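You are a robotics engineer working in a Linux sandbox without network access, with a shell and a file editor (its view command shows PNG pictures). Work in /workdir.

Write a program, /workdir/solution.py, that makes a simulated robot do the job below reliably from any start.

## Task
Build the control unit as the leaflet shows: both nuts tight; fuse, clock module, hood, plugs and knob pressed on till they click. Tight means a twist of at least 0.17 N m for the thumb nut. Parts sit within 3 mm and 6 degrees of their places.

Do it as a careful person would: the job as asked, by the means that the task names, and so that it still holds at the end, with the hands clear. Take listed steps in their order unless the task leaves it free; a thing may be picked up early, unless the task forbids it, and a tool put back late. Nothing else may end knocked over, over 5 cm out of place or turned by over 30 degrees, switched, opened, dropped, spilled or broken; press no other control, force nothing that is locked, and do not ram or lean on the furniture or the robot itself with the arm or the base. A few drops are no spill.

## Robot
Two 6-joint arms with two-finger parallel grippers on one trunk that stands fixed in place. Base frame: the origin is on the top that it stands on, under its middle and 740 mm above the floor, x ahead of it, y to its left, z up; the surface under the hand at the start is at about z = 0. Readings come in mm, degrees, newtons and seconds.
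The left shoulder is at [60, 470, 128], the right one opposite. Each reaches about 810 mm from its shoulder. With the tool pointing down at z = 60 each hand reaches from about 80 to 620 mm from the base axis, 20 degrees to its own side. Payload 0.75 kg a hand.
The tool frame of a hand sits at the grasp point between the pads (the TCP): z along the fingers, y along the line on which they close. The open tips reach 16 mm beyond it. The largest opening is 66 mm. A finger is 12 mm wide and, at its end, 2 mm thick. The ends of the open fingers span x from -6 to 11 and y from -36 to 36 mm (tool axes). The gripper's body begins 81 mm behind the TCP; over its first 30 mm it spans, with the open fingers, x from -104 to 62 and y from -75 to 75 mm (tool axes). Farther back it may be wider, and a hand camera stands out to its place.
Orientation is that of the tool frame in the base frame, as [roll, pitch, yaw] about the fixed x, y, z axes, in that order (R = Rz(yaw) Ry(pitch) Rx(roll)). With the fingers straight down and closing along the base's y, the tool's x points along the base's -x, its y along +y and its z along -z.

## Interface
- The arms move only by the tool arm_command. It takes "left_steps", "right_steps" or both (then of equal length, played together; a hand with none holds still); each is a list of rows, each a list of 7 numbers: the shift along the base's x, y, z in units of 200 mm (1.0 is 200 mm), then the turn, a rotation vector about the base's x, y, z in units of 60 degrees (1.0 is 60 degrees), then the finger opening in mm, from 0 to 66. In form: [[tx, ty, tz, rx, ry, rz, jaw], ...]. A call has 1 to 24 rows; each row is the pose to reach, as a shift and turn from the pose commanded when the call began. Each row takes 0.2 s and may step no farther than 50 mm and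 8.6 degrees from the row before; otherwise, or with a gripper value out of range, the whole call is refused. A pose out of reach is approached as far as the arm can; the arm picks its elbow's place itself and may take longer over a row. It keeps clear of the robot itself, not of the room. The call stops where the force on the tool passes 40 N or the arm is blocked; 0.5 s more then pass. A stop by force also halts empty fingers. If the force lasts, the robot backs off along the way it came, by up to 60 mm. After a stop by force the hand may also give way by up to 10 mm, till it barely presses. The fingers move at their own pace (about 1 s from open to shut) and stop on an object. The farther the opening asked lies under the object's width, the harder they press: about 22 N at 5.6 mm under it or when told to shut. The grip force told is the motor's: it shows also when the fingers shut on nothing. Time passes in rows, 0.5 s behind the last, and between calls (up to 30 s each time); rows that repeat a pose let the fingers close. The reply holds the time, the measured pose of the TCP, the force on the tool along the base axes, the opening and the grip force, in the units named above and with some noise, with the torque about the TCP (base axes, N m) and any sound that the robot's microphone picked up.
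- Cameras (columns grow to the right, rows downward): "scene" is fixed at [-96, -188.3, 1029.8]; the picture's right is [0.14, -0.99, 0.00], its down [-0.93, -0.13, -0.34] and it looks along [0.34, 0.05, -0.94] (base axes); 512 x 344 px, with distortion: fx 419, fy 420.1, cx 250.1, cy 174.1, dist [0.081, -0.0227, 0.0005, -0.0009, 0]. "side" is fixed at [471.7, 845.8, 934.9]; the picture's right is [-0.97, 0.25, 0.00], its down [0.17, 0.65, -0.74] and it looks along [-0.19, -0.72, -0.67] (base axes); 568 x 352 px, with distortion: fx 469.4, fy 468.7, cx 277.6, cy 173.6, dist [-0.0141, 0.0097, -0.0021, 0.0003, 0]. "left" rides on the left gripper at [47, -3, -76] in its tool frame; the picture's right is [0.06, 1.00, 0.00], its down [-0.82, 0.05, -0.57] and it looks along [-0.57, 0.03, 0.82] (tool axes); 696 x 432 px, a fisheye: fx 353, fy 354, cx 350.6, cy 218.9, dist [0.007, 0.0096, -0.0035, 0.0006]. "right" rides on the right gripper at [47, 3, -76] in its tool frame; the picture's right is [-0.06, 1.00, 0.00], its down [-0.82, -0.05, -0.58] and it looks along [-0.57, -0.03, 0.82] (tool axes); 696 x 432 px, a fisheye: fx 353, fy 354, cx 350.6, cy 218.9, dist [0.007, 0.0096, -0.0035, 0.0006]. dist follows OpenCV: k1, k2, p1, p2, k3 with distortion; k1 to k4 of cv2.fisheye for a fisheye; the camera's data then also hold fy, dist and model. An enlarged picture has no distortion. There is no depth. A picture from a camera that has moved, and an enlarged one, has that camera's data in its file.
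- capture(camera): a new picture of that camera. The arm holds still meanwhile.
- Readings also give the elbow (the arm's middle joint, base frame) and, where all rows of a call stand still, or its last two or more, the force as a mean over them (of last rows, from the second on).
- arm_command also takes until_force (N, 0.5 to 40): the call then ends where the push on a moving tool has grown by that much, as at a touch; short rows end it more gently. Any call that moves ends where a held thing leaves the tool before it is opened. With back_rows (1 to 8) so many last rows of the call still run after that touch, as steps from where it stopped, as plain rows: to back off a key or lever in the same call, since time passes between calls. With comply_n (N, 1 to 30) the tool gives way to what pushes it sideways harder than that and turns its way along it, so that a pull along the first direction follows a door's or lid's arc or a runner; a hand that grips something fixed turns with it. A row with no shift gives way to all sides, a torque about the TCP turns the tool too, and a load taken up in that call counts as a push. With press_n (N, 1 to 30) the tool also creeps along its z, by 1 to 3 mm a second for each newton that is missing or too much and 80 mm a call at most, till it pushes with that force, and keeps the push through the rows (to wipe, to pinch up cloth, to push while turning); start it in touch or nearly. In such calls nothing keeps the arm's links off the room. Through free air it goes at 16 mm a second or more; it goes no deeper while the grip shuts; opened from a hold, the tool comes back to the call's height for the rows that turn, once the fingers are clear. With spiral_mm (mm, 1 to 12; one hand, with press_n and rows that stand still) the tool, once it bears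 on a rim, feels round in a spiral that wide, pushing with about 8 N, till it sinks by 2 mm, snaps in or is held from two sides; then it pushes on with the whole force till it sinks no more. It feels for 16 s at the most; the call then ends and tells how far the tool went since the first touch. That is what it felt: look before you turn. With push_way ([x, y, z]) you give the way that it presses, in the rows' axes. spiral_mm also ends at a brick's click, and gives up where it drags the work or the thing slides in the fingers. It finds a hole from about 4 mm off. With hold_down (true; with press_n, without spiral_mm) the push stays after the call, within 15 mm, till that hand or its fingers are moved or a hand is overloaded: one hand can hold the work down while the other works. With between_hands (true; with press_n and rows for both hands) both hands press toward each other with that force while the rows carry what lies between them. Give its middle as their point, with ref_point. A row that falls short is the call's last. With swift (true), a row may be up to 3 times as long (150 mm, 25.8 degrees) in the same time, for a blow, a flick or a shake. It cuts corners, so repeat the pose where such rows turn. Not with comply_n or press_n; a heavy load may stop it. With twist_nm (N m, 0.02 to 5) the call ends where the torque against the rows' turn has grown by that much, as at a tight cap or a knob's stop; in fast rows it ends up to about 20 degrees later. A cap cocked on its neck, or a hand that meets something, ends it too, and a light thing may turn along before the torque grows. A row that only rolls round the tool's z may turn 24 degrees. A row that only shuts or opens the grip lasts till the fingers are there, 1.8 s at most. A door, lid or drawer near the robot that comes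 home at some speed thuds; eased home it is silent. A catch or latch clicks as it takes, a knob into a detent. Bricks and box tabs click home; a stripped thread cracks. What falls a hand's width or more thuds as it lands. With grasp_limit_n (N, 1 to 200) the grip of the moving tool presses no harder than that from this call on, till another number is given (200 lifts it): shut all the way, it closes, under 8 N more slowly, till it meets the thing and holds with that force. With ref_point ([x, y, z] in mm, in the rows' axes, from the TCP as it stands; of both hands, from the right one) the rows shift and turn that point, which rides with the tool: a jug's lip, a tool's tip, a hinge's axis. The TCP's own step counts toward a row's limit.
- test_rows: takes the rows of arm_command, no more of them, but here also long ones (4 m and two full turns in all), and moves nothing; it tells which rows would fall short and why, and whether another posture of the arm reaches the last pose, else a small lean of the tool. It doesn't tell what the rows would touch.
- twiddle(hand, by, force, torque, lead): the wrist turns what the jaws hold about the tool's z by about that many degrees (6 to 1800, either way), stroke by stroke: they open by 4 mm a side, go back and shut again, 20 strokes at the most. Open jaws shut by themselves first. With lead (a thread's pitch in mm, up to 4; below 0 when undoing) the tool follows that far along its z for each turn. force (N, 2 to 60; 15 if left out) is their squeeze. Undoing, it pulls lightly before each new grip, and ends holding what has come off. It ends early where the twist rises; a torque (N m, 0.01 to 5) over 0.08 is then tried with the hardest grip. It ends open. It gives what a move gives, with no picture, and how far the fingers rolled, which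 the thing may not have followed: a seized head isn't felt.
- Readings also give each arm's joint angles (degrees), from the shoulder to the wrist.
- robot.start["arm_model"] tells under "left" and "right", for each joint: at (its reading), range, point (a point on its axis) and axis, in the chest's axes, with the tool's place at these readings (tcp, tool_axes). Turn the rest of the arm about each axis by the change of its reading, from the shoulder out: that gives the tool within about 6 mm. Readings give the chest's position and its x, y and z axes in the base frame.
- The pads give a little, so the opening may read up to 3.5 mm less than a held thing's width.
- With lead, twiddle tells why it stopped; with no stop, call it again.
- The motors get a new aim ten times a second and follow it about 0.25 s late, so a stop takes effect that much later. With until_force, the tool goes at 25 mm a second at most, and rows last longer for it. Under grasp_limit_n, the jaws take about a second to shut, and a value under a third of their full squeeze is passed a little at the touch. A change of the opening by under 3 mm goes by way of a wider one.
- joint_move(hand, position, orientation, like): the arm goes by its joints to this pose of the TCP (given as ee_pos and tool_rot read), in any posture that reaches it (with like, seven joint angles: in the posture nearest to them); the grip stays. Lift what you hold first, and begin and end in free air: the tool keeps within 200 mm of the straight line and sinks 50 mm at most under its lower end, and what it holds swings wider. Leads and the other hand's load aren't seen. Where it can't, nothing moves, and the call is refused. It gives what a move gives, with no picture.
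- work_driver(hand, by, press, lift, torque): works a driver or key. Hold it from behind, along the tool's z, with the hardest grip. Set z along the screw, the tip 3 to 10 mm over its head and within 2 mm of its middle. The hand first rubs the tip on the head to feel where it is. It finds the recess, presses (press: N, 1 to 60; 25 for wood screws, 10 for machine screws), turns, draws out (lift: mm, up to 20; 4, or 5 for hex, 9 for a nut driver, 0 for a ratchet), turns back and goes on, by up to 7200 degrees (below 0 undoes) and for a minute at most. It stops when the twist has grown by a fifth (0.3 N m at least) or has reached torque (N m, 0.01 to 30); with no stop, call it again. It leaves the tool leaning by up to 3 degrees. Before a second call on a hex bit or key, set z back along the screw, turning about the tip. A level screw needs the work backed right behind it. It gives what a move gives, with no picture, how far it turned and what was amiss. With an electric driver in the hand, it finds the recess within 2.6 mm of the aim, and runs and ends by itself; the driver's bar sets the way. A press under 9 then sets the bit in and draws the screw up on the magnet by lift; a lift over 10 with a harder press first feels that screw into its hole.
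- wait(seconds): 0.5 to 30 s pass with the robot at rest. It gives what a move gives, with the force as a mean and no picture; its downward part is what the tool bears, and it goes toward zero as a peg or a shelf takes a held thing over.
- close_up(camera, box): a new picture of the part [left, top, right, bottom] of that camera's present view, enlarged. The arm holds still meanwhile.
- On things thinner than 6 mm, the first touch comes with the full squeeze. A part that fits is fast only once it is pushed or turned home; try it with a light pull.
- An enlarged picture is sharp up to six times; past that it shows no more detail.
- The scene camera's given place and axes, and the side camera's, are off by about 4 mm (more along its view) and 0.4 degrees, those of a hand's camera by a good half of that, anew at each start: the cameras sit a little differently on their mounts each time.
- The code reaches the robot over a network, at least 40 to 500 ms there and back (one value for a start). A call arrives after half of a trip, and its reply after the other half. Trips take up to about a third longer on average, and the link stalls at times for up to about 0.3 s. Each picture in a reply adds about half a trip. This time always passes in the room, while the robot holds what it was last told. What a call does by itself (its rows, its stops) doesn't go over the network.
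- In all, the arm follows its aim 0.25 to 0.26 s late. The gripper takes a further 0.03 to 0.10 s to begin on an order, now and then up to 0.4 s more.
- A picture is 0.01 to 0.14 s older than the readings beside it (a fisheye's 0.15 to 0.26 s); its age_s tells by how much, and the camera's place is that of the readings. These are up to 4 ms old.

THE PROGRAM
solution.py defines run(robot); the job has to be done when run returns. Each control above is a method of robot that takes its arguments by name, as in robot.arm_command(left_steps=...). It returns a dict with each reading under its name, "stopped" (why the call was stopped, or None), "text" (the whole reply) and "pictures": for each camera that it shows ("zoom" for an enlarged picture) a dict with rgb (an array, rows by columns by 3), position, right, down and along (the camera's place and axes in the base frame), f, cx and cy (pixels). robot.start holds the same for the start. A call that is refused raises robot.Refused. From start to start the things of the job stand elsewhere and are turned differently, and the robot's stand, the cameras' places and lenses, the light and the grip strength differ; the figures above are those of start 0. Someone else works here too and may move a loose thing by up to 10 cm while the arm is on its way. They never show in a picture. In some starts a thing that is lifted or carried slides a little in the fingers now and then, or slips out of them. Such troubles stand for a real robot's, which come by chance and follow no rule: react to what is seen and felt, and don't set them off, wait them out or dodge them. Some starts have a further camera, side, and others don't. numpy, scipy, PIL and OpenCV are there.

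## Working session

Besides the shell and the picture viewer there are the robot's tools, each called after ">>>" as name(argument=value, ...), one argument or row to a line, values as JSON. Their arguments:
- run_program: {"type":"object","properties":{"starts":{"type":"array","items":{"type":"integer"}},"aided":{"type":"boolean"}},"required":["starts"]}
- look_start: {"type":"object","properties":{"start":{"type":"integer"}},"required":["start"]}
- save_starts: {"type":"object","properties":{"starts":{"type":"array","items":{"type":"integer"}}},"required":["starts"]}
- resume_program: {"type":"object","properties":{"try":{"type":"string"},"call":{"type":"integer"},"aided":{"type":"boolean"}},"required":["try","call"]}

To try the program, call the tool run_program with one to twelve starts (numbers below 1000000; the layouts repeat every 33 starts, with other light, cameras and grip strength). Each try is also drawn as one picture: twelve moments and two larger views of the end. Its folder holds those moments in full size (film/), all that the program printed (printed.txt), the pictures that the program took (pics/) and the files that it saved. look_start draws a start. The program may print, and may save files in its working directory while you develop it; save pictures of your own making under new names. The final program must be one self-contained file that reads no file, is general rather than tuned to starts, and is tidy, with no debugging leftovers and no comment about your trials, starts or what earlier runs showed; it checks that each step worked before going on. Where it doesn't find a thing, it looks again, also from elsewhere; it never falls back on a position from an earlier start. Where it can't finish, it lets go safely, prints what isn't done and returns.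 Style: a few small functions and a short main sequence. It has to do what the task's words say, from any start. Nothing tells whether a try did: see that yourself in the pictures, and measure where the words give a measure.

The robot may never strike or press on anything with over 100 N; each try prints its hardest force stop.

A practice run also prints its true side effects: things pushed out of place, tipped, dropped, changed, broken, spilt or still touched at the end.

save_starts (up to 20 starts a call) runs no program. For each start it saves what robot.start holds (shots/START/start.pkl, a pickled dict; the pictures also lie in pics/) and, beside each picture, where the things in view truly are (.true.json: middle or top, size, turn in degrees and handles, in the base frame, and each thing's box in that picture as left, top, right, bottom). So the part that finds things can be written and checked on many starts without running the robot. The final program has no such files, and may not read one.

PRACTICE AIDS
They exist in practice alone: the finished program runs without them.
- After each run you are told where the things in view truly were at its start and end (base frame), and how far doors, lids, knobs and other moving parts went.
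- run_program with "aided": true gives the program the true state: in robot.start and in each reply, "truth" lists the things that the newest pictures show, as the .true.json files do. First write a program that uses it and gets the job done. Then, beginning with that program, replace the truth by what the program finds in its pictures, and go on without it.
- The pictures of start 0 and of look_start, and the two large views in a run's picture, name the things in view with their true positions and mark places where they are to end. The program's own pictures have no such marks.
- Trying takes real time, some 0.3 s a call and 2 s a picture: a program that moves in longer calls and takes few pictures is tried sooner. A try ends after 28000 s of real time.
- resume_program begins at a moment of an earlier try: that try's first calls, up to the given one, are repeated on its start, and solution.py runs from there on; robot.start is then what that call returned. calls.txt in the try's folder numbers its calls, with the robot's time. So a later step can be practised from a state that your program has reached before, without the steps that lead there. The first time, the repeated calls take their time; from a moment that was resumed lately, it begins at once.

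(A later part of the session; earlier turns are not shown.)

>>> run_program(
  starts=[0,2],
)

```text
start 0: the program ran to its end; ended at 61 s after 41 calls; force stops 0; side effects: none; picture: runs/024_start0/film.png
truly, at the start (base frame, mm): control unit base middle [224.0, -34.0, 36.0], turned 3.0 degrees; supply board middle [337.0, -263.0, 22.0], turned -90.0 degrees; logic board middle [169.0, -340.0, 8.0], turned -81.0 degrees; display board middle [193.0, -207.0, 25.0], turned -19.0 degrees; spacer middle [237.0, 242.0, 11.0], turned 113.0 degrees; spacer middle [323.0, 112.0, 25.0], turned 119.0 degrees; spacer middle [345.0, -30.0, 11.0], turned 7.0 degrees; spacer middle [192.0, 136.0, 11.0], turned 160.0 degrees; thumb nut middle [429.0, 74.0, 21.0], turned 60.0 degrees; thumb nut middle [387.0, -128.0, 7.0], turned 1.0 degrees; blade fuse middle [346.0, -143.0, 3.0], turned 115.0 degrees; clock module middle [91.0, 56.0, 9.0], turned -56.0 degrees; terminal plug middle [436.0, -121.0, 13.0], turned -95.0 degrees; terminal plug middle [352.0, 224.0, 13.0], turned 160.0 degrees; control knob middle [210.0, -126.0, 8.0], turned -96.0 degrees; control unit hood middle [359.0, -429.0, 38.0], turned 33.0 degrees
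truly, at the end (base frame, mm): control unit base middle [224.0, -34.0, 36.0], turned 3.0 degrees; supply board middle [337.0, -263.0, 22.0], turned -90.0 degrees; logic board middle [169.0, -340.0, 8.0], turned -81.0 degrees; display board middle [193.0, -207.0, 25.0], turned -19.0 degrees; spacer middle [237.0, 242.0, 11.0], turned 113.0 degrees; spacer middle [323.0, 112.0, 25.0], turned 119.0 degrees; spacer middle [345.0, -30.0, 11.0], turned 7.0 degrees; spacer middle [192.0, 136.0, 11.0], turned 160.0 degrees; thumb nut middle [429.0, 74.0, 21.0], turned 60.0 degrees; thumb nut middle [387.0, -128.0, 7.0], turned 1.0 degrees; blade fuse middle [346.0, -143.0, 3.0], turned 115.0 degrees; clock module middle [91.0, 56.0, 9.0], turned -56.0 degrees; terminal plug middle [436.0, -121.0, 13.0], turned -95.0 degrees; terminal plug middle [352.0, 224.0, 13.0], turned 160.0 degrees; control knob middle [210.0, -126.0, 8.0], turned -96.0 degrees; control unit hood middle [359.0, -429.0, 38.0], turned 33.0 degrees
[160.  40.   0.]
520 [45. 35. 59.  0. 86.  0.] every row is in reach
530 [45. 37. 54.  0. 88.  0.] every row is in reach
540 [45. 40. 49.  0. 90.  0.] every row is in reach
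550 [45. 44. 43.  0. 93. -0.] every row is in reach
560 [45. 48. 36.  0. 96. -0.] every row is in reach
570 [ 45.  53.  25.   0. 101.   0.] every row is in reach
580 [ 45.  55.  23.   0. 103.   0.] right hand would fall short: row 1 (row 1: the arm is stretched; short by 5.0 mm and 0.0 degrees; no clear posture reaches the last pose from here; it
590 [ 45.  55.  23.   0. 102.   0.] right hand would fall short: row 1 (row 1: the arm is stretched; short by 17.0 mm and 1.0 degrees; no clear posture reaches the last pose from here; i

start 2: the program ran to its end; ended at 56 s after 36 calls; force stops 0; side effects: none; picture: runs/024_start2/film.png
truly, at the start (base frame, mm): control unit base middle [387.0, -97.0, 36.0], turned 5.0 degrees; supply board middle [315.0, -255.0, 22.0], turned -90.0 degrees; logic board middle [440.0, -227.0, 16.0], turned -93.0 degrees; display board middle [202.0, -263.0, 24.0], turned -34.0 degrees; spacer middle [442.0, -29.0, 11.0], turned 161.0 degrees; spacer middle [278.0, 236.0, 11.0], turned 142.0 degrees; spacer middle [459.0, 194.0, 11.0], turned 42.0 degrees; spacer middle [179.0, -61.0, 11.0], turned -99.0 degrees; thumb nut middle [371.0, 13.0, 7.0], turned -9.0 degrees; thumb nut middle [452.0, 30.0, 7.0], turned -111.0 degrees; blade fuse middle [178.0, 9.0, 3.0], turned -153.0 degrees; clock module middle [297.0, 33.0, 9.0], turned 19.0 degrees; terminal plug middle [131.0, 16.0, 13.0], turned -103.0 degrees; terminal plug middle [317.0, 225.0, 13.0], turned -33.0 degrees; control knob middle [241.0, 19.0, 8.0], turned -105.0 degrees; control unit hood middle [293.0, -454.0, 38.0], turned 52.0 degrees
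truly, at the end (base frame, mm): control unit base middle [387.0, -97.0, 36.0], turned 5.0 degrees; supply board middle [315.0, -255.0, 22.0], turned -90.0 degrees; logic board middle [440.0, -227.0, 16.0], turned -93.0 degrees; display board middle [202.0, -263.0, 24.0], turned -34.0 degrees; spacer middle [442.0, -29.0, 11.0], turned 161.0 degrees; spacer middle [278.0, 236.0, 11.0], turned 142.0 degrees; spacer middle [459.0, 194.0, 11.0], turned 42.0 degrees; spacer middle [179.0, -61.0, 11.0], turned -99.0 degrees; thumb nut middle [371.0, 13.0, 7.0], turned -9.0 degrees; thumb nut middle [452.0, 30.0, 7.0], turned -111.0 degrees; blade fuse middle [178.0, 9.0, 3.0], turned -153.0 degrees; clock module middle [297.0, 33.0, 9.0], turned 19.0 degrees; terminal plug middle [131.0, 16.0, 13.0], turned -103.0 degrees; terminal plug middle [317.0, 225.0, 13.0], turned -33.0 degrees; control knob middle [241.0, 19.0, 8.0], turned -105.0 degrees; control unit hood middle [293.0, -454.0, 38.0], turned 52.0 degrees
[110. -50.   0.]
520 [45. 35. 59.  0. 86. -0.] every row is in reach
530 [45. 37. 54.  0. 88.  0.] every row is in reach
540 [45. 40. 49.  0. 90.  0.] every row is in reach
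550 [45. 44. 43.  0. 93.  0.] every row is in reach
560 [45. 48. 36.  0. 96.  0.] every row is in reach
570 [ 45.  53.  26.   0. 101.  -0.] every row is in reach
580 [ 45.  55.  23.   0. 102.   0.] right hand would fall short: row 1 (row 1: the arm is stretched; short by 5.0 mm and 0.0 degrees; no clear posture reaches the last pose from here; it
590 [ 45.  55.  23.   0. 102.   0.] right hand would fall short: row 1 (row 1: the arm is stretched; short by 15.0 mm and 1.0 degrees; no clear posture reaches the last pose from here; i
```

```bash
cd /workdir; wc -l src/*.py dev/*.py
```

```text
    97 src/a_geometry.py
   172 src/b_shapes.py
    64 src/c_parts.py
    58 src/d_views.py
   108 src/e_fitting.py
   176 src/e_search.py
   208 src/f_arms.py
    81 src/g_calibration.py
    78 src/h_survey.py
   140 src/i_planning.py
   214 src/j_bench.py
   218 src/k_handling.py
    71 src/l_nuts.py
    65 src/m_main.py
    83 dev/D.py
    39 dev/S.py
    74 dev/ba.py
     4 dev/ed.py
    23 dev/fit1.py
    18 dev/fit2.py
    28 dev/fit3.py
    29 dev/kin.py
    13 dev/mont.py
     8 dev/show.py
    40 dev/sol_steps1.py
    23 dev/t_blob.py
    44 dev/t_cal.py
    56 dev/t_cal2.py
    19 dev/t_col.py
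    57 dev/t_dims.py
    28 dev/t_find.py
    23 dev/t_fit.py
    15 dev/t_fit2.py
    19 dev/t_fit3.py
    16 dev/t_furn.py
    32 dev/t_furn2.py
    14 dev/t_grip.py
    33 dev/t_inv.py
    11 dev/t_jl.py
    18 dev/t_jr.py
     9 dev/t_map.py
    15 dev/t_meas.py
     5 dev/t_mot.py
    17 dev/t_ortho.py
    17 dev/t_ov.py
    16 dev/t_plan.py
    10 dev/t_recal.py
    14 dev/t_scale.py
    18 dev/t_seed.py
    17 dev/t_seed2.py
    12 dev/t_show.py
    36 dev/t_survey.py
    23 dev/t_true.py
    13 dev/t_wall.py
    48 dev/xl.py
  2787 total
```

```bash
cd /workdir; cat src/a_geometry.py src/b_shapes.py src/c_parts.py src/d_views.py
```

```text
"""Builds the control unit shown on the leaflet.

Lengths are in mm and angles in degrees. A pose is a 4 x 4 matrix in the base frame.
"""
import functools
import itertools
from dataclasses import dataclass, field

import cv2
import numpy as np
from scipy.spatial.transform import Rotation

# ---------------------------------------------------------------- geometry

X, Y, Z = np.eye(3)
DOWN = np.diag([-1.0, 1.0, -1.0, 1.0])


def unit(v):
    return v / np.sqrt(np.einsum('...i,...i->...', v, v) + 1e-18)[..., None]


def shift(*offset):
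    pose = np.eye(4)
    pose[:3, 3] = offset
    return pose


def turn(rotvec):
    pose = np.tile(np.eye(4), np.shape(rotvec)[:-1] + (1, 1))
    pose[..., :3, :3] = Rotation.from_rotvec(rotvec, degrees=True).as_matrix()
    return pose


def rotvec(pose):
    return Rotation.from_matrix(pose[:3, :3]).as_rotvec(degrees=True)


def inverse(pose):
    return np.linalg.inv(pose)


def apply(pose, points):
    return np.asarray(points) @ pose[:3, :3].T + pose[:3, 3]


def nudged(pose, step):
    """The pose shifted by step[:3] and turned about its own origin by step[3:], in base axes."""
    moved = turn(step[3:]) @ pose
    moved[:3, 3] = pose[:3, 3] + step[:3]
    return moved


def gap(start, end):
    """The step that takes one pose to the other."""
    return np.r_[end[:3, 3] - start[:3, 3], rotvec(end[:3, :3] @ start[:3, :3].T)]


def raised(pose, height):
    return shift(0, 0, height) @ pose


def angle(a, b):
    return np.degrees(np.arccos(np.clip(unit(a) @ unit(b), -1, 1)))


def align(a, b):
    """The least turn that takes one direction to the other."""
    return turn(angle(a, b) * unit(np.cross(a, b + 1e-6 * X + 1e-7 * Z * (a[0] != 0))))


def wrap(degrees):
    return (degrees + 180) % 360 - 180


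# ---------------------------------------------------------------- kinematics

JOINT_RANGE = np.array([[-175, 175], [-104, 70], [24, 178], [-175, 175], [15, 126], [-175, 175]])
UPPER_ARM, FOREARM, HAND = np.array([60.0, 0, 300]), 300.0, 199.7


def forward(shoulder, q):
    """The tool's pose at the joint angles q."""
    return (shift(*shoulder) @ turn(Z * q[0]) @ turn(Y * q[1]) @ shift(*UPPER_ARM) @ turn(Y * q[2])
            @ shift(0, 0, FOREARM) @ turn(Z * q[3]) @ turn(Y * q[4]) @ turn(Z * q[5]) @ shift(0, 0, HAND))


def joints(shoulder, pose):
    """The joint angles (elbow up) that give a pose, or a stack of poses, or that come nearest."""
    x, y, z = (pose[..., :3, 3] - HAND * pose[..., :3, 2] - shoulder).T
    upper, crank = np.linalg.norm(UPPER_ARM), np.arctan2(UPPER_ARM[0], UPPER_ARM[2])
    bend = np.arccos(np.clip((x ** 2 + y ** 2 + z ** 2 - upper ** 2 - FOREARM ** 2) / (2 * upper * FOREARM), -1, 0.98))
    slope = np.arctan2(np.hypot(x, y), z) - np.arctan2(FOREARM * np.sin(bend), upper + FOREARM * np.cos(bend))
    waist = np.arctan2(y, x)
    r = (turn(-np.degrees(slope + bend)[..., None] * Y) @ turn(-np.degrees(waist)[..., None] * Z) @ pose).T
    wrist = np.arctan2(r[2, 1], r[2, 0]), np.arccos(np.clip(r[2, 2], -1, 1)), np.arctan2(r[1, 2], -r[0, 2])
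    return np.degrees([waist, slope - crank, bend + crank, *wrist]).T


# ---------------------------------------------------------------- shapes

SKIN = 0.03


def prism(colour, outline, z, taper=(0, 0)):
    """A convex block. The taper draws its lower outline in along x and y, or, below zero, its upper one."""
    middle, taper = outline.mean(0), np.array(taper)
    inward = (middle - outline) / (np.ptp(outline, axis=0) / 2)
    return (colour, np.insert(outline + inward * np.maximum(taper, 0), 2, z[0], axis=1),
            np.insert(outline + inward * np.maximum(-taper, 0), 2, z[1], axis=1))


def box(colour, x, y, length, width, *z, **taper):
    """With a single z it is a flat mark on a face."""
    corners = np.array([[-1, -1], [1, -1], [1, 1], [-1, 1]]) * [length / 2, width / 2]
    return prism(colour, corners + [x, y], z if len(z) == 2 else (z[0], z[0] + 0.1), **taper)


def disc(colour, x, y, diameter, *z, **taper):
    around = np.linspace(0, 2 * np.pi, 20, endpoint=False)
    corners = 0.506 * diameter * np.c_[np.cos(around), np.sin(around)]
    return prism(colour, corners + [x, y], z if len(z) == 2 else (z[0], z[0] + 0.1), **taper)


class Solid:
    """Convex blocks, kept as the planes that bound them."""

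    def __init__(self, blocks):
        self.blocks, planes = blocks, []
        for _, low, high in blocks:
            sides = unit(np.cross(np.roll(low + high, -1, axis=0) - low - high, high - low))
            normals = np.vstack([-Z, Z, sides])
            planes.append(np.c_[normals, (normals * np.vstack([low[0], high[0], low])).sum(1)])
        self.firsts = np.cumsum([0] + [len(p) for p in planes[:-1]])
        self.normals, self.levels = np.vstack(planes)[:, :3], np.vstack(planes)[:, 3]
        self.corners = np.vstack([outline for block in blocks for outline in block[1:]])
        self.centre, self.size = (self.corners.min(0) + self.corners.max(0)) / 2, np.ptp(self.corners, axis=0)
        self.radius = np.linalg.norm(self.corners - self.centre, axis=1).max()
        self.small = self.radius < 30

    def hides(self, points, eye):
        rays, to_centre = points - eye, self.centre - eye
        near = (rays @ to_centre) ** 2 > np.einsum('ij,ij->i', rays, rays) * (to_centre @ to_centre - self.radius ** 2)
        if not near.any():
            return near
        start = (self.normals @ points[near].T - self.levels[:, None] + SKIN).astype(np.float32)
        end = (self.normals @ eye - self.levels + SKIN).astype(np.float32)[:, None]
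        crossing = start / (start - end + 1e-9)
        enters = np.maximum.reduceat(np.where(start > 0, np.where(end > 0, 2, crossing), 0), self.firsts)
        leaves = np.minimum.reduceat(np.where(end > 0, crossing, 1), self.firsts)
        near[near] = (enters < leaves).any(0)
        return near


@dataclass
class Spots:
    """Points of a shape, each with the faces that meet there; along is zero for a point within a face."""
    points: np.ndarray
    along: np.ndarray
    faces: np.ndarray
    colours: np.ndarray

    def __getitem__(self, chosen):
        return Spots(self.points[chosen], self.along[chosen], self.faces[chosen], self.colours[chosen])


class Shape(Solid):
    """A solid with spots on its edges and faces, by which it is found in pictures."""

    def __init__(self, *blocks, spacing=1.0):
        super().__init__(blocks)
        self.spacing, self.random = spacing, np.random.default_rng(0)
        self.edges, self.faces = self._spread(self._edge_spots), self._spread(self._face_spots)

    def _spread(self, spots_of):
        rows = [(*spot, list(COLOURS).index(colour)) for (colour, low, high), first in zip(self.blocks, self.firsts)
                for spot in spots_of(low, high, first)]
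        return Spots(*map(np.array, zip(*rows)))[self.random.permutation(len(rows))]

    def _edge_spots(self, low, high, first):
        for i in range(len(low)):
            side, before, after = first + 2 + i, first + 2 + (i - 1) % len(low), (i + 1) % len(low)
            edges = [(high[i], high[after], first + 1), (low[i], low[after], first), (low[i], high[i], before)]
            for a, b, other in edges[:3 if high[0, 2] - low[0, 2] > 0.2 else 1]:
                count = max(1, round(np.linalg.norm(b - a) / self.spacing))
                yield from ((a + (b - a) * (k + 0.5) / count, unit(b - a), (side, other)) for k in range(count))

    def _face_spots(self, low, high, first):
        sides = [np.array([low[i - 1], low[i], high[i], high[i - 1]]) for i in [*range(1, len(low)), 0]]
        for face, outline in enumerate([low, high, *sides], first):
            for b, c in zip(outline[1:], outline[2:]):
                area = np.linalg.norm(np.cross(b - outline[0], c - outline[0])) / 2
                for weights in self.random.dirichlet([1, 1, 1], int(area / (1.5 * self.spacing) ** 2 + self.random.random())):
                    yield weights @ [outline[0], b, c], np.zeros(3), (face, face)

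    def in_sight(self, spots, eye, limit):
        """Up to so many of the spots, seen from the eye. A round wall shows an edge only at its outline."""
        normals = self.normals[spots.faces]
        facing = np.einsum('nfk,nk->nf', normals, unit(eye - spots.points))
        smooth = (normals[:, 0] * normals[:, 1]).sum(1) > 0.93
        on_edge = np.where(smooth, facing[:, 0] * facing[:, 1] < 0, facing.max(1) > 0)
        on_face = facing[:, 0] > 0.15 + 0.85 * (np.arange(len(facing)) * 0.618 % 1)
        spots = spots[np.flatnonzero(on_edge if spots is self.edges else on_face)[:limit]]
        return spots[~self.hides(spots.points, eye)]


@dataclass(eq=False)
class Thing:
    """A shape at a pose."""
    shape: Solid
    pose: np.ndarray
    kind: str = ''

    def at(self, pose):
        return Thing(self.shape, pose, self.kind)

    @property
    def centre(self):
        return apply(self.pose, self.shape.centre)

    @property
    def corners(self):
        return apply(self.pose, self.shape.corners)

    def own(self, points):
        """The points in the thing's own axes."""
        return (points - self.pose[:3, 3]) @ self.pose[:3, :3]

    def relief(self):
        """The corner of a grid of whole mm under the thing, and the height of its top at each point of that."""
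        low, high = np.floor(self.corners.min(0)).astype(int), np.ceil(self.corners.max(0)).astype(int)
        grid = np.stack(np.mgrid[low[0]:high[0] + 1, low[1]:high[1] + 1, 0:1], -1)[:, :, 0]
        slopes = self.shape.normals @ self.pose[2, :3] + 1e-7
        heights = np.float32((self.shape.levels - self.own(grid) @ self.shape.normals.T) / slopes)
        tops = np.minimum.reduceat(np.where(slopes > 0, heights, np.inf), self.shape.firsts, axis=2)
        bottoms = np.maximum.reduceat(np.where(slopes < 0, heights, -np.inf), self.shape.firsts, axis=2)
        return low[:2], np.where(tops > bottoms, tops, -np.inf).max(2)

    def hides(self, points, eye):
        return self.shape.hides(self.own(points), self.own(eye))


@functools.cache
def hand(opening, inner):
    """The gripper in its tool frame, with the room that its fingers sweep in closing to the inner width."""
    levels = [(-72, -28, 29, 6, 27.5), (-50, -28, 29, 5.3, 27.5), (-31, -21, 20, 3.8, 23.3), (0, -8.5, 12.3, 1.3, 9), (15.5, -1.6, 8.4, 0, 1.7)]
    blocks = [box('any', 0, 0, 50, 158, -104, -69), box('any', 42, 0, 48, 30, -100, -74, taper=(-9, 0)),
              box('any', -66, 0, 96, 54, -135, -93, taper=(-14, 0)), box('any', 0, 0, 70, 70, -225, -96)]
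    for side in (-1, 1):
        outlines = []
        for z, back, front, inside, outside in levels:
            near, far = sorted([side * (inner / 2 + inside), side * (opening / 2 + outside)])
            outlines.append(np.array([[back, near, z], [front, near, z], [front, far, z], [back, far, z]]))
        blocks += [('any', low, high) for low, high in zip(outlines, outlines[1:])]
    return Solid(blocks)


@functools.cache
def hand_points(opening, inner):
    """Points all over the gripper, closer together at the fingertips."""
    points = []
    for _, low, high in hand(opening, inner).blocks:
        corners = np.array([low, high])[:, [[0, 1], [3, 2]]]
        steps = [np.linspace(0, 1, 2 + int(size / (1.5 if high[0, 2] > 0 else 5))) for size in np.ptp(corners, axis=(0, 1, 2))]
        x, y, z = (np.c_[1 - t, t] for t in steps)
        surface = np.pad(np.zeros([len(t) - 2 for t in steps], bool), 1, constant_values=True)
        points.append(np.einsum('ic,jb,ka,abcd->ijkd', x, y, z, corners)[surface])
    return np.vstack(points)


# ---------------------------------------------------------------- the parts, each in the axes it has in the finished unit

# Hue, its spread, saturation from and to, brightness from and to; the bench is grey and of brightness 1.
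COLOURS = {
    'any': (0, 999, -1, 2, -1, 9), 'black': (0, 999, -1, 0.35, -1, 0.62), 'dark': (0, 999, -1, 0.35, -1, 0.8),
    'pale': (0, 999, -1, 0.3, 1.1, 9), 'cream': (0, 999, -1, 0.35, 0.8, 9), 'ivory': (0, 999, -1, 0.35, 0.55, 9),
    'red': (358, 14, 0.25, 2, 0.2, 9), 'orange': (24, 12, 0.38, 2, 0.3, 9), 'brown': (19, 16, 0.15, 0.55, 0.2, 9),
    'yellow': (48, 22, 0.2, 2, 0.7, 9), 'green': (132, 30, 0.18, 2, 0.15, 9), 'blue': (219, 14, 0.3, 2, 0.2, 9),
    'sky': (208, 16, 0.15, 0.5, 0.15, 9), 'pink': (350, 20, 0.12, 0.4, 0.3, 9),
}
FURNITURE = ('tray', 'foam', 'rack')
POSTS = [(-62, 3), (62, 3)]


def board(colour, *components):
    rings = [disc(tint, *post, size, z) for post in POSTS for tint, size, z in [('yellow', 14.4, 1.6), ('any', 6.8, 1.65)]]
    return Shape(box(colour, 0, 0, 156, 46, 0, 1.6), *rings, *components, spacing=2)


def plug(colour, ways):
    length = 5.08 * ways + 3.3
    marks = [box('any', 5.08 * (way - (ways - 1) / 2), 0, 3.3, 4.3, 26) for way in range(ways)]
    return Shape(box(colour, 0, 0, length, 12.6, 10.3, 26), box(colour, 0, 0, length - 3, 7.8, 2, 10.3),
                 box(colour, 0, 0, length - 3, 7.8, 0, 2, taper=(1, 1)), *marks)


HEADER_RIMS = [box('green', -15, 14, 26, 13, 19.8), box('green', -15, 14, 21.8, 8.6, 19.9),
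               box('orange', 19, 14, 21, 13, 19.8), box('orange', 19, 14, 16.6, 8.6, 19.9)]
SHAPES = {
    'base': Shape(box('yellow', 0, -21.5, 90, 3.3, 10.8), box('dark', 0, 0, 170, 57.8, 0, 6.6), box('dark', 0, 0, 164, 52.6, 6.6, 10.8),
                  box('dark', 0, 0, 7.7, 35.7, 10.8, 15), *[disc('dark', *post, 15.5, 10.8, 15) for post in POSTS],
                  *[disc('any', *post, 5.9, 15, 71) for post in POSTS],
                  *[disc('any', *post, 5.9, 71, 72, taper=(-0.8, -0.8)) for post in POSTS], spacing=2),
    'supply board': board('red', box('blue', -32, 3, 23.7, 21.8, 1.6, 17.5), box('black', 8, 3, 23, 8.8, 1.6, 9.4),
                          disc('any', 41, 11.5, 8.4, 1.6, 14.3), disc('any', 41, -4.5, 8.4, 1.6, 14.3), box('black', -4, -16, 9.8, 4.2, 1.6, 3)),
    'logic board': board('green', box('black', 38, 6, 15.8, 18.4, 1.6, 16.6), box('black', 4, 3, 24.8, 10.8, 1.6, 9.6),
                         box('black', -30, 6, 17.8, 14, 1.6, 3)),
    'display board': board('blue', box('green', -15, 14, 26, 13, 1.6, 19.9), box('green', -15, 14, 21.8, 8.6, 19.9),
                           box('orange', 19, 14, 21, 13, 1.6, 19.9), box('orange', 19, 14, 16.6, 8.6, 19.9),
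                           box('black', -16, -10, 31.6, 14.7, 1.6, 19.4), box('any', -16, -10, 28.2, 11.2, 19.4),
                           box('any', 19, -11, 11.8, 11.8, 1.6, 8.5), disc('any', 19, -11, 6, 8.5, 32)),
    'hood': Shape(box('cream', 0, 0, 170, 58, 0, 77), box('any', -15, 14, 28.6, 15.5, 77), box('any', 19, 14, 23.6, 15.5, 77),
                  box('any', -16, -10, 34.6, 17.5, 77), disc('any', 19, -11, 9.9, 77), spacing=2.5),
    'terminals': Shape(*HEADER_RIMS, disc('any', 19, -11, 6, 21.5, 32)),  # what the hood leaves to be seen of the display board
    'spacer': Shape(disc('ivory', 0, 0, 14, 0, 22), disc('any', 0, 0, 7, 22), disc('any', 0, 0, 7, -0.1, 0.15)),
    'nut': Shape(disc('black', 0, 0, 23.8, 5, 13), disc('black', 0, 0, 13.7, 0, 5), disc('black', 0, 0, 7.2, 13),
                 disc('black', 0, 0, 7.2, -0.1, 0.15)),
    'knob': Shape(disc('black', 0, 0, 21.7, 0, 16), disc('pale', 0, 0, 15.8, 16), disc('black', 0, 0, 7, -0.1, 0.15)),
    'fuse': Shape(box('red', 0, 0, 18.7, 4.8, 7, 19), *[box('any', x, 0, 5, 1.2, 2, 7) for x in (-4.65, 4.65)],
                  *[box('any', x, 0, 5, 1.2, 0.4, 2, taper=(1.2, 0.3)) for x in (-4.65, 4.65)]),
    'clock module': Shape(box('brown', 0, 0, 23.4, 13.5, 6.8, 18.5), box('black', 0, 0, 17.8, 4.4, 1.5, 6.8),
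                          box('black', 0, 0, 17.8, 4.4, 0, 1.5, taper=(1, 1))),
    'green plug': plug('green', 4),
    'orange plug': plug('orange', 3),
    'tray': Shape(box('sky', 0, 0, 226, 140, 0, 14), box('cream', -107, 0, 11, 71, 14), box('dark', 87, 47, 9, 18, 14),
                  box('dark', 87, -48, 5, 19, 14), box('dark', 29, 47, 9, 22, 14), spacing=3),
    'foam': Shape(box('pink', 0, 0, 230, 60, 0, 12), box('black', 91, 0, 16, 36, 12, 48), box('cream', 30, 0, 13, 29, 12, 36),
                  disc('any', -31, 0, 17, 12, 25), disc('any', -85, 0, 14, 12, 36), box('cream', -108, 0, 11, 54, 12), spacing=3),
    'rack': Shape(box('dark', 0, 0, 215, 130, 0, 3), *[box('dark', 0, y, 215, 6, 3, 13) for y in (-48, 48)], spacing=3),
    'jig': Solid([box('any', 0, 135, 190, 170, 0, 40)]),  # that of another job, beside the foam
    'leaflet': Solid([('any', box('any', 0, 0, 8, 425, 0)[1], box('any', 150, 0, 8, 425, 260)[1])]),
}


# ---------------------------------------------------------------- cameras

LENS_SIZE = np.array([696, 432])
FISHEYE_OFFSET = 0.75  # pixels by which a whole picture lies beside the enlarged ones


class View:
    """A hand camera's picture with the pose that it was truly taken from."""

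    def __init__(self, picture, pose):
        self.rgb, self.pose, self.blurred = picture['rgb'], pose, {}
        self.focal = np.array([picture['f'], picture.get('fy', picture['f'])])
        self.dist = picture['dist'] if picture.get('model') == 'fisheye' else None
        self.centre = np.array([picture['cx'], picture['cy']]) - (0 if self.dist is None else FISHEYE_OFFSET)

    @property
    def eye(self):
        return self.pose[:3, 3]

    def _stretch(self, theta):
        return 1 + sum(k * theta ** (2 * i + 2) for i, k in enumerate(self.dist))

    def pixels(self, points):
        p = (np.asarray(points) - self.eye) @ self.pose[:3, :3]
        if self.dist is None:
            return p[..., :2] / np.maximum(p[..., 2:], 1e-3) * self.focal + self.centre
        theta = np.minimum(np.arctan2(np.linalg.norm(p[..., :2], axis=-1, keepdims=True), p[..., 2:]), 1.5)
        return unit(p[..., :2]) * theta * self._stretch(theta) * self.focal + self.centre

    def shows(self, points):
        pixels = self.pixels(points)
        return np.all((pixels > 4) & (pixels < np.array(self.rgb.shape[1::-1]) - 5), axis=-1)

    def tones(self, pixels, blur):
        """The colours at a table of pixels, as multiples of the bench's grey."""
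        level = int(2 * np.log2(max(blur, 0.7) / 0.7))
        if level not in self.blurred:
            self.blurred[level] = cv2.GaussianBlur(self.rgb, (0, 0), 0.7 * 2 ** (level / 2))
        colours = cv2.remap(self.blurred[level], pixels.astype(np.float32), None, cv2.INTER_LINEAR, borderMode=cv2.BORDER_REPLICATE)
        return colours / np.float32(self.arm.grey)

    def rays(self, pixels):
        """Directions in the camera's own axes."""
        xy = (np.asarray(pixels, float) - self.centre) / self.focal
        if self.dist is None:
            return unit(np.c_[xy, np.ones(len(xy))])
        theta = radius = np.linalg.norm(xy, axis=-1, keepdims=True)
        for _ in range(6):
            theta = radius / self._stretch(theta)
        return np.c_[unit(xy) * np.sin(theta), np.cos(theta)]


def picture_axes(picture):
    axes = np.eye(4)
    axes[:3, :3] = Rotation.from_matrix(np.c_[picture['right'], picture['down'], picture['along']]).as_matrix()
    return axes
```

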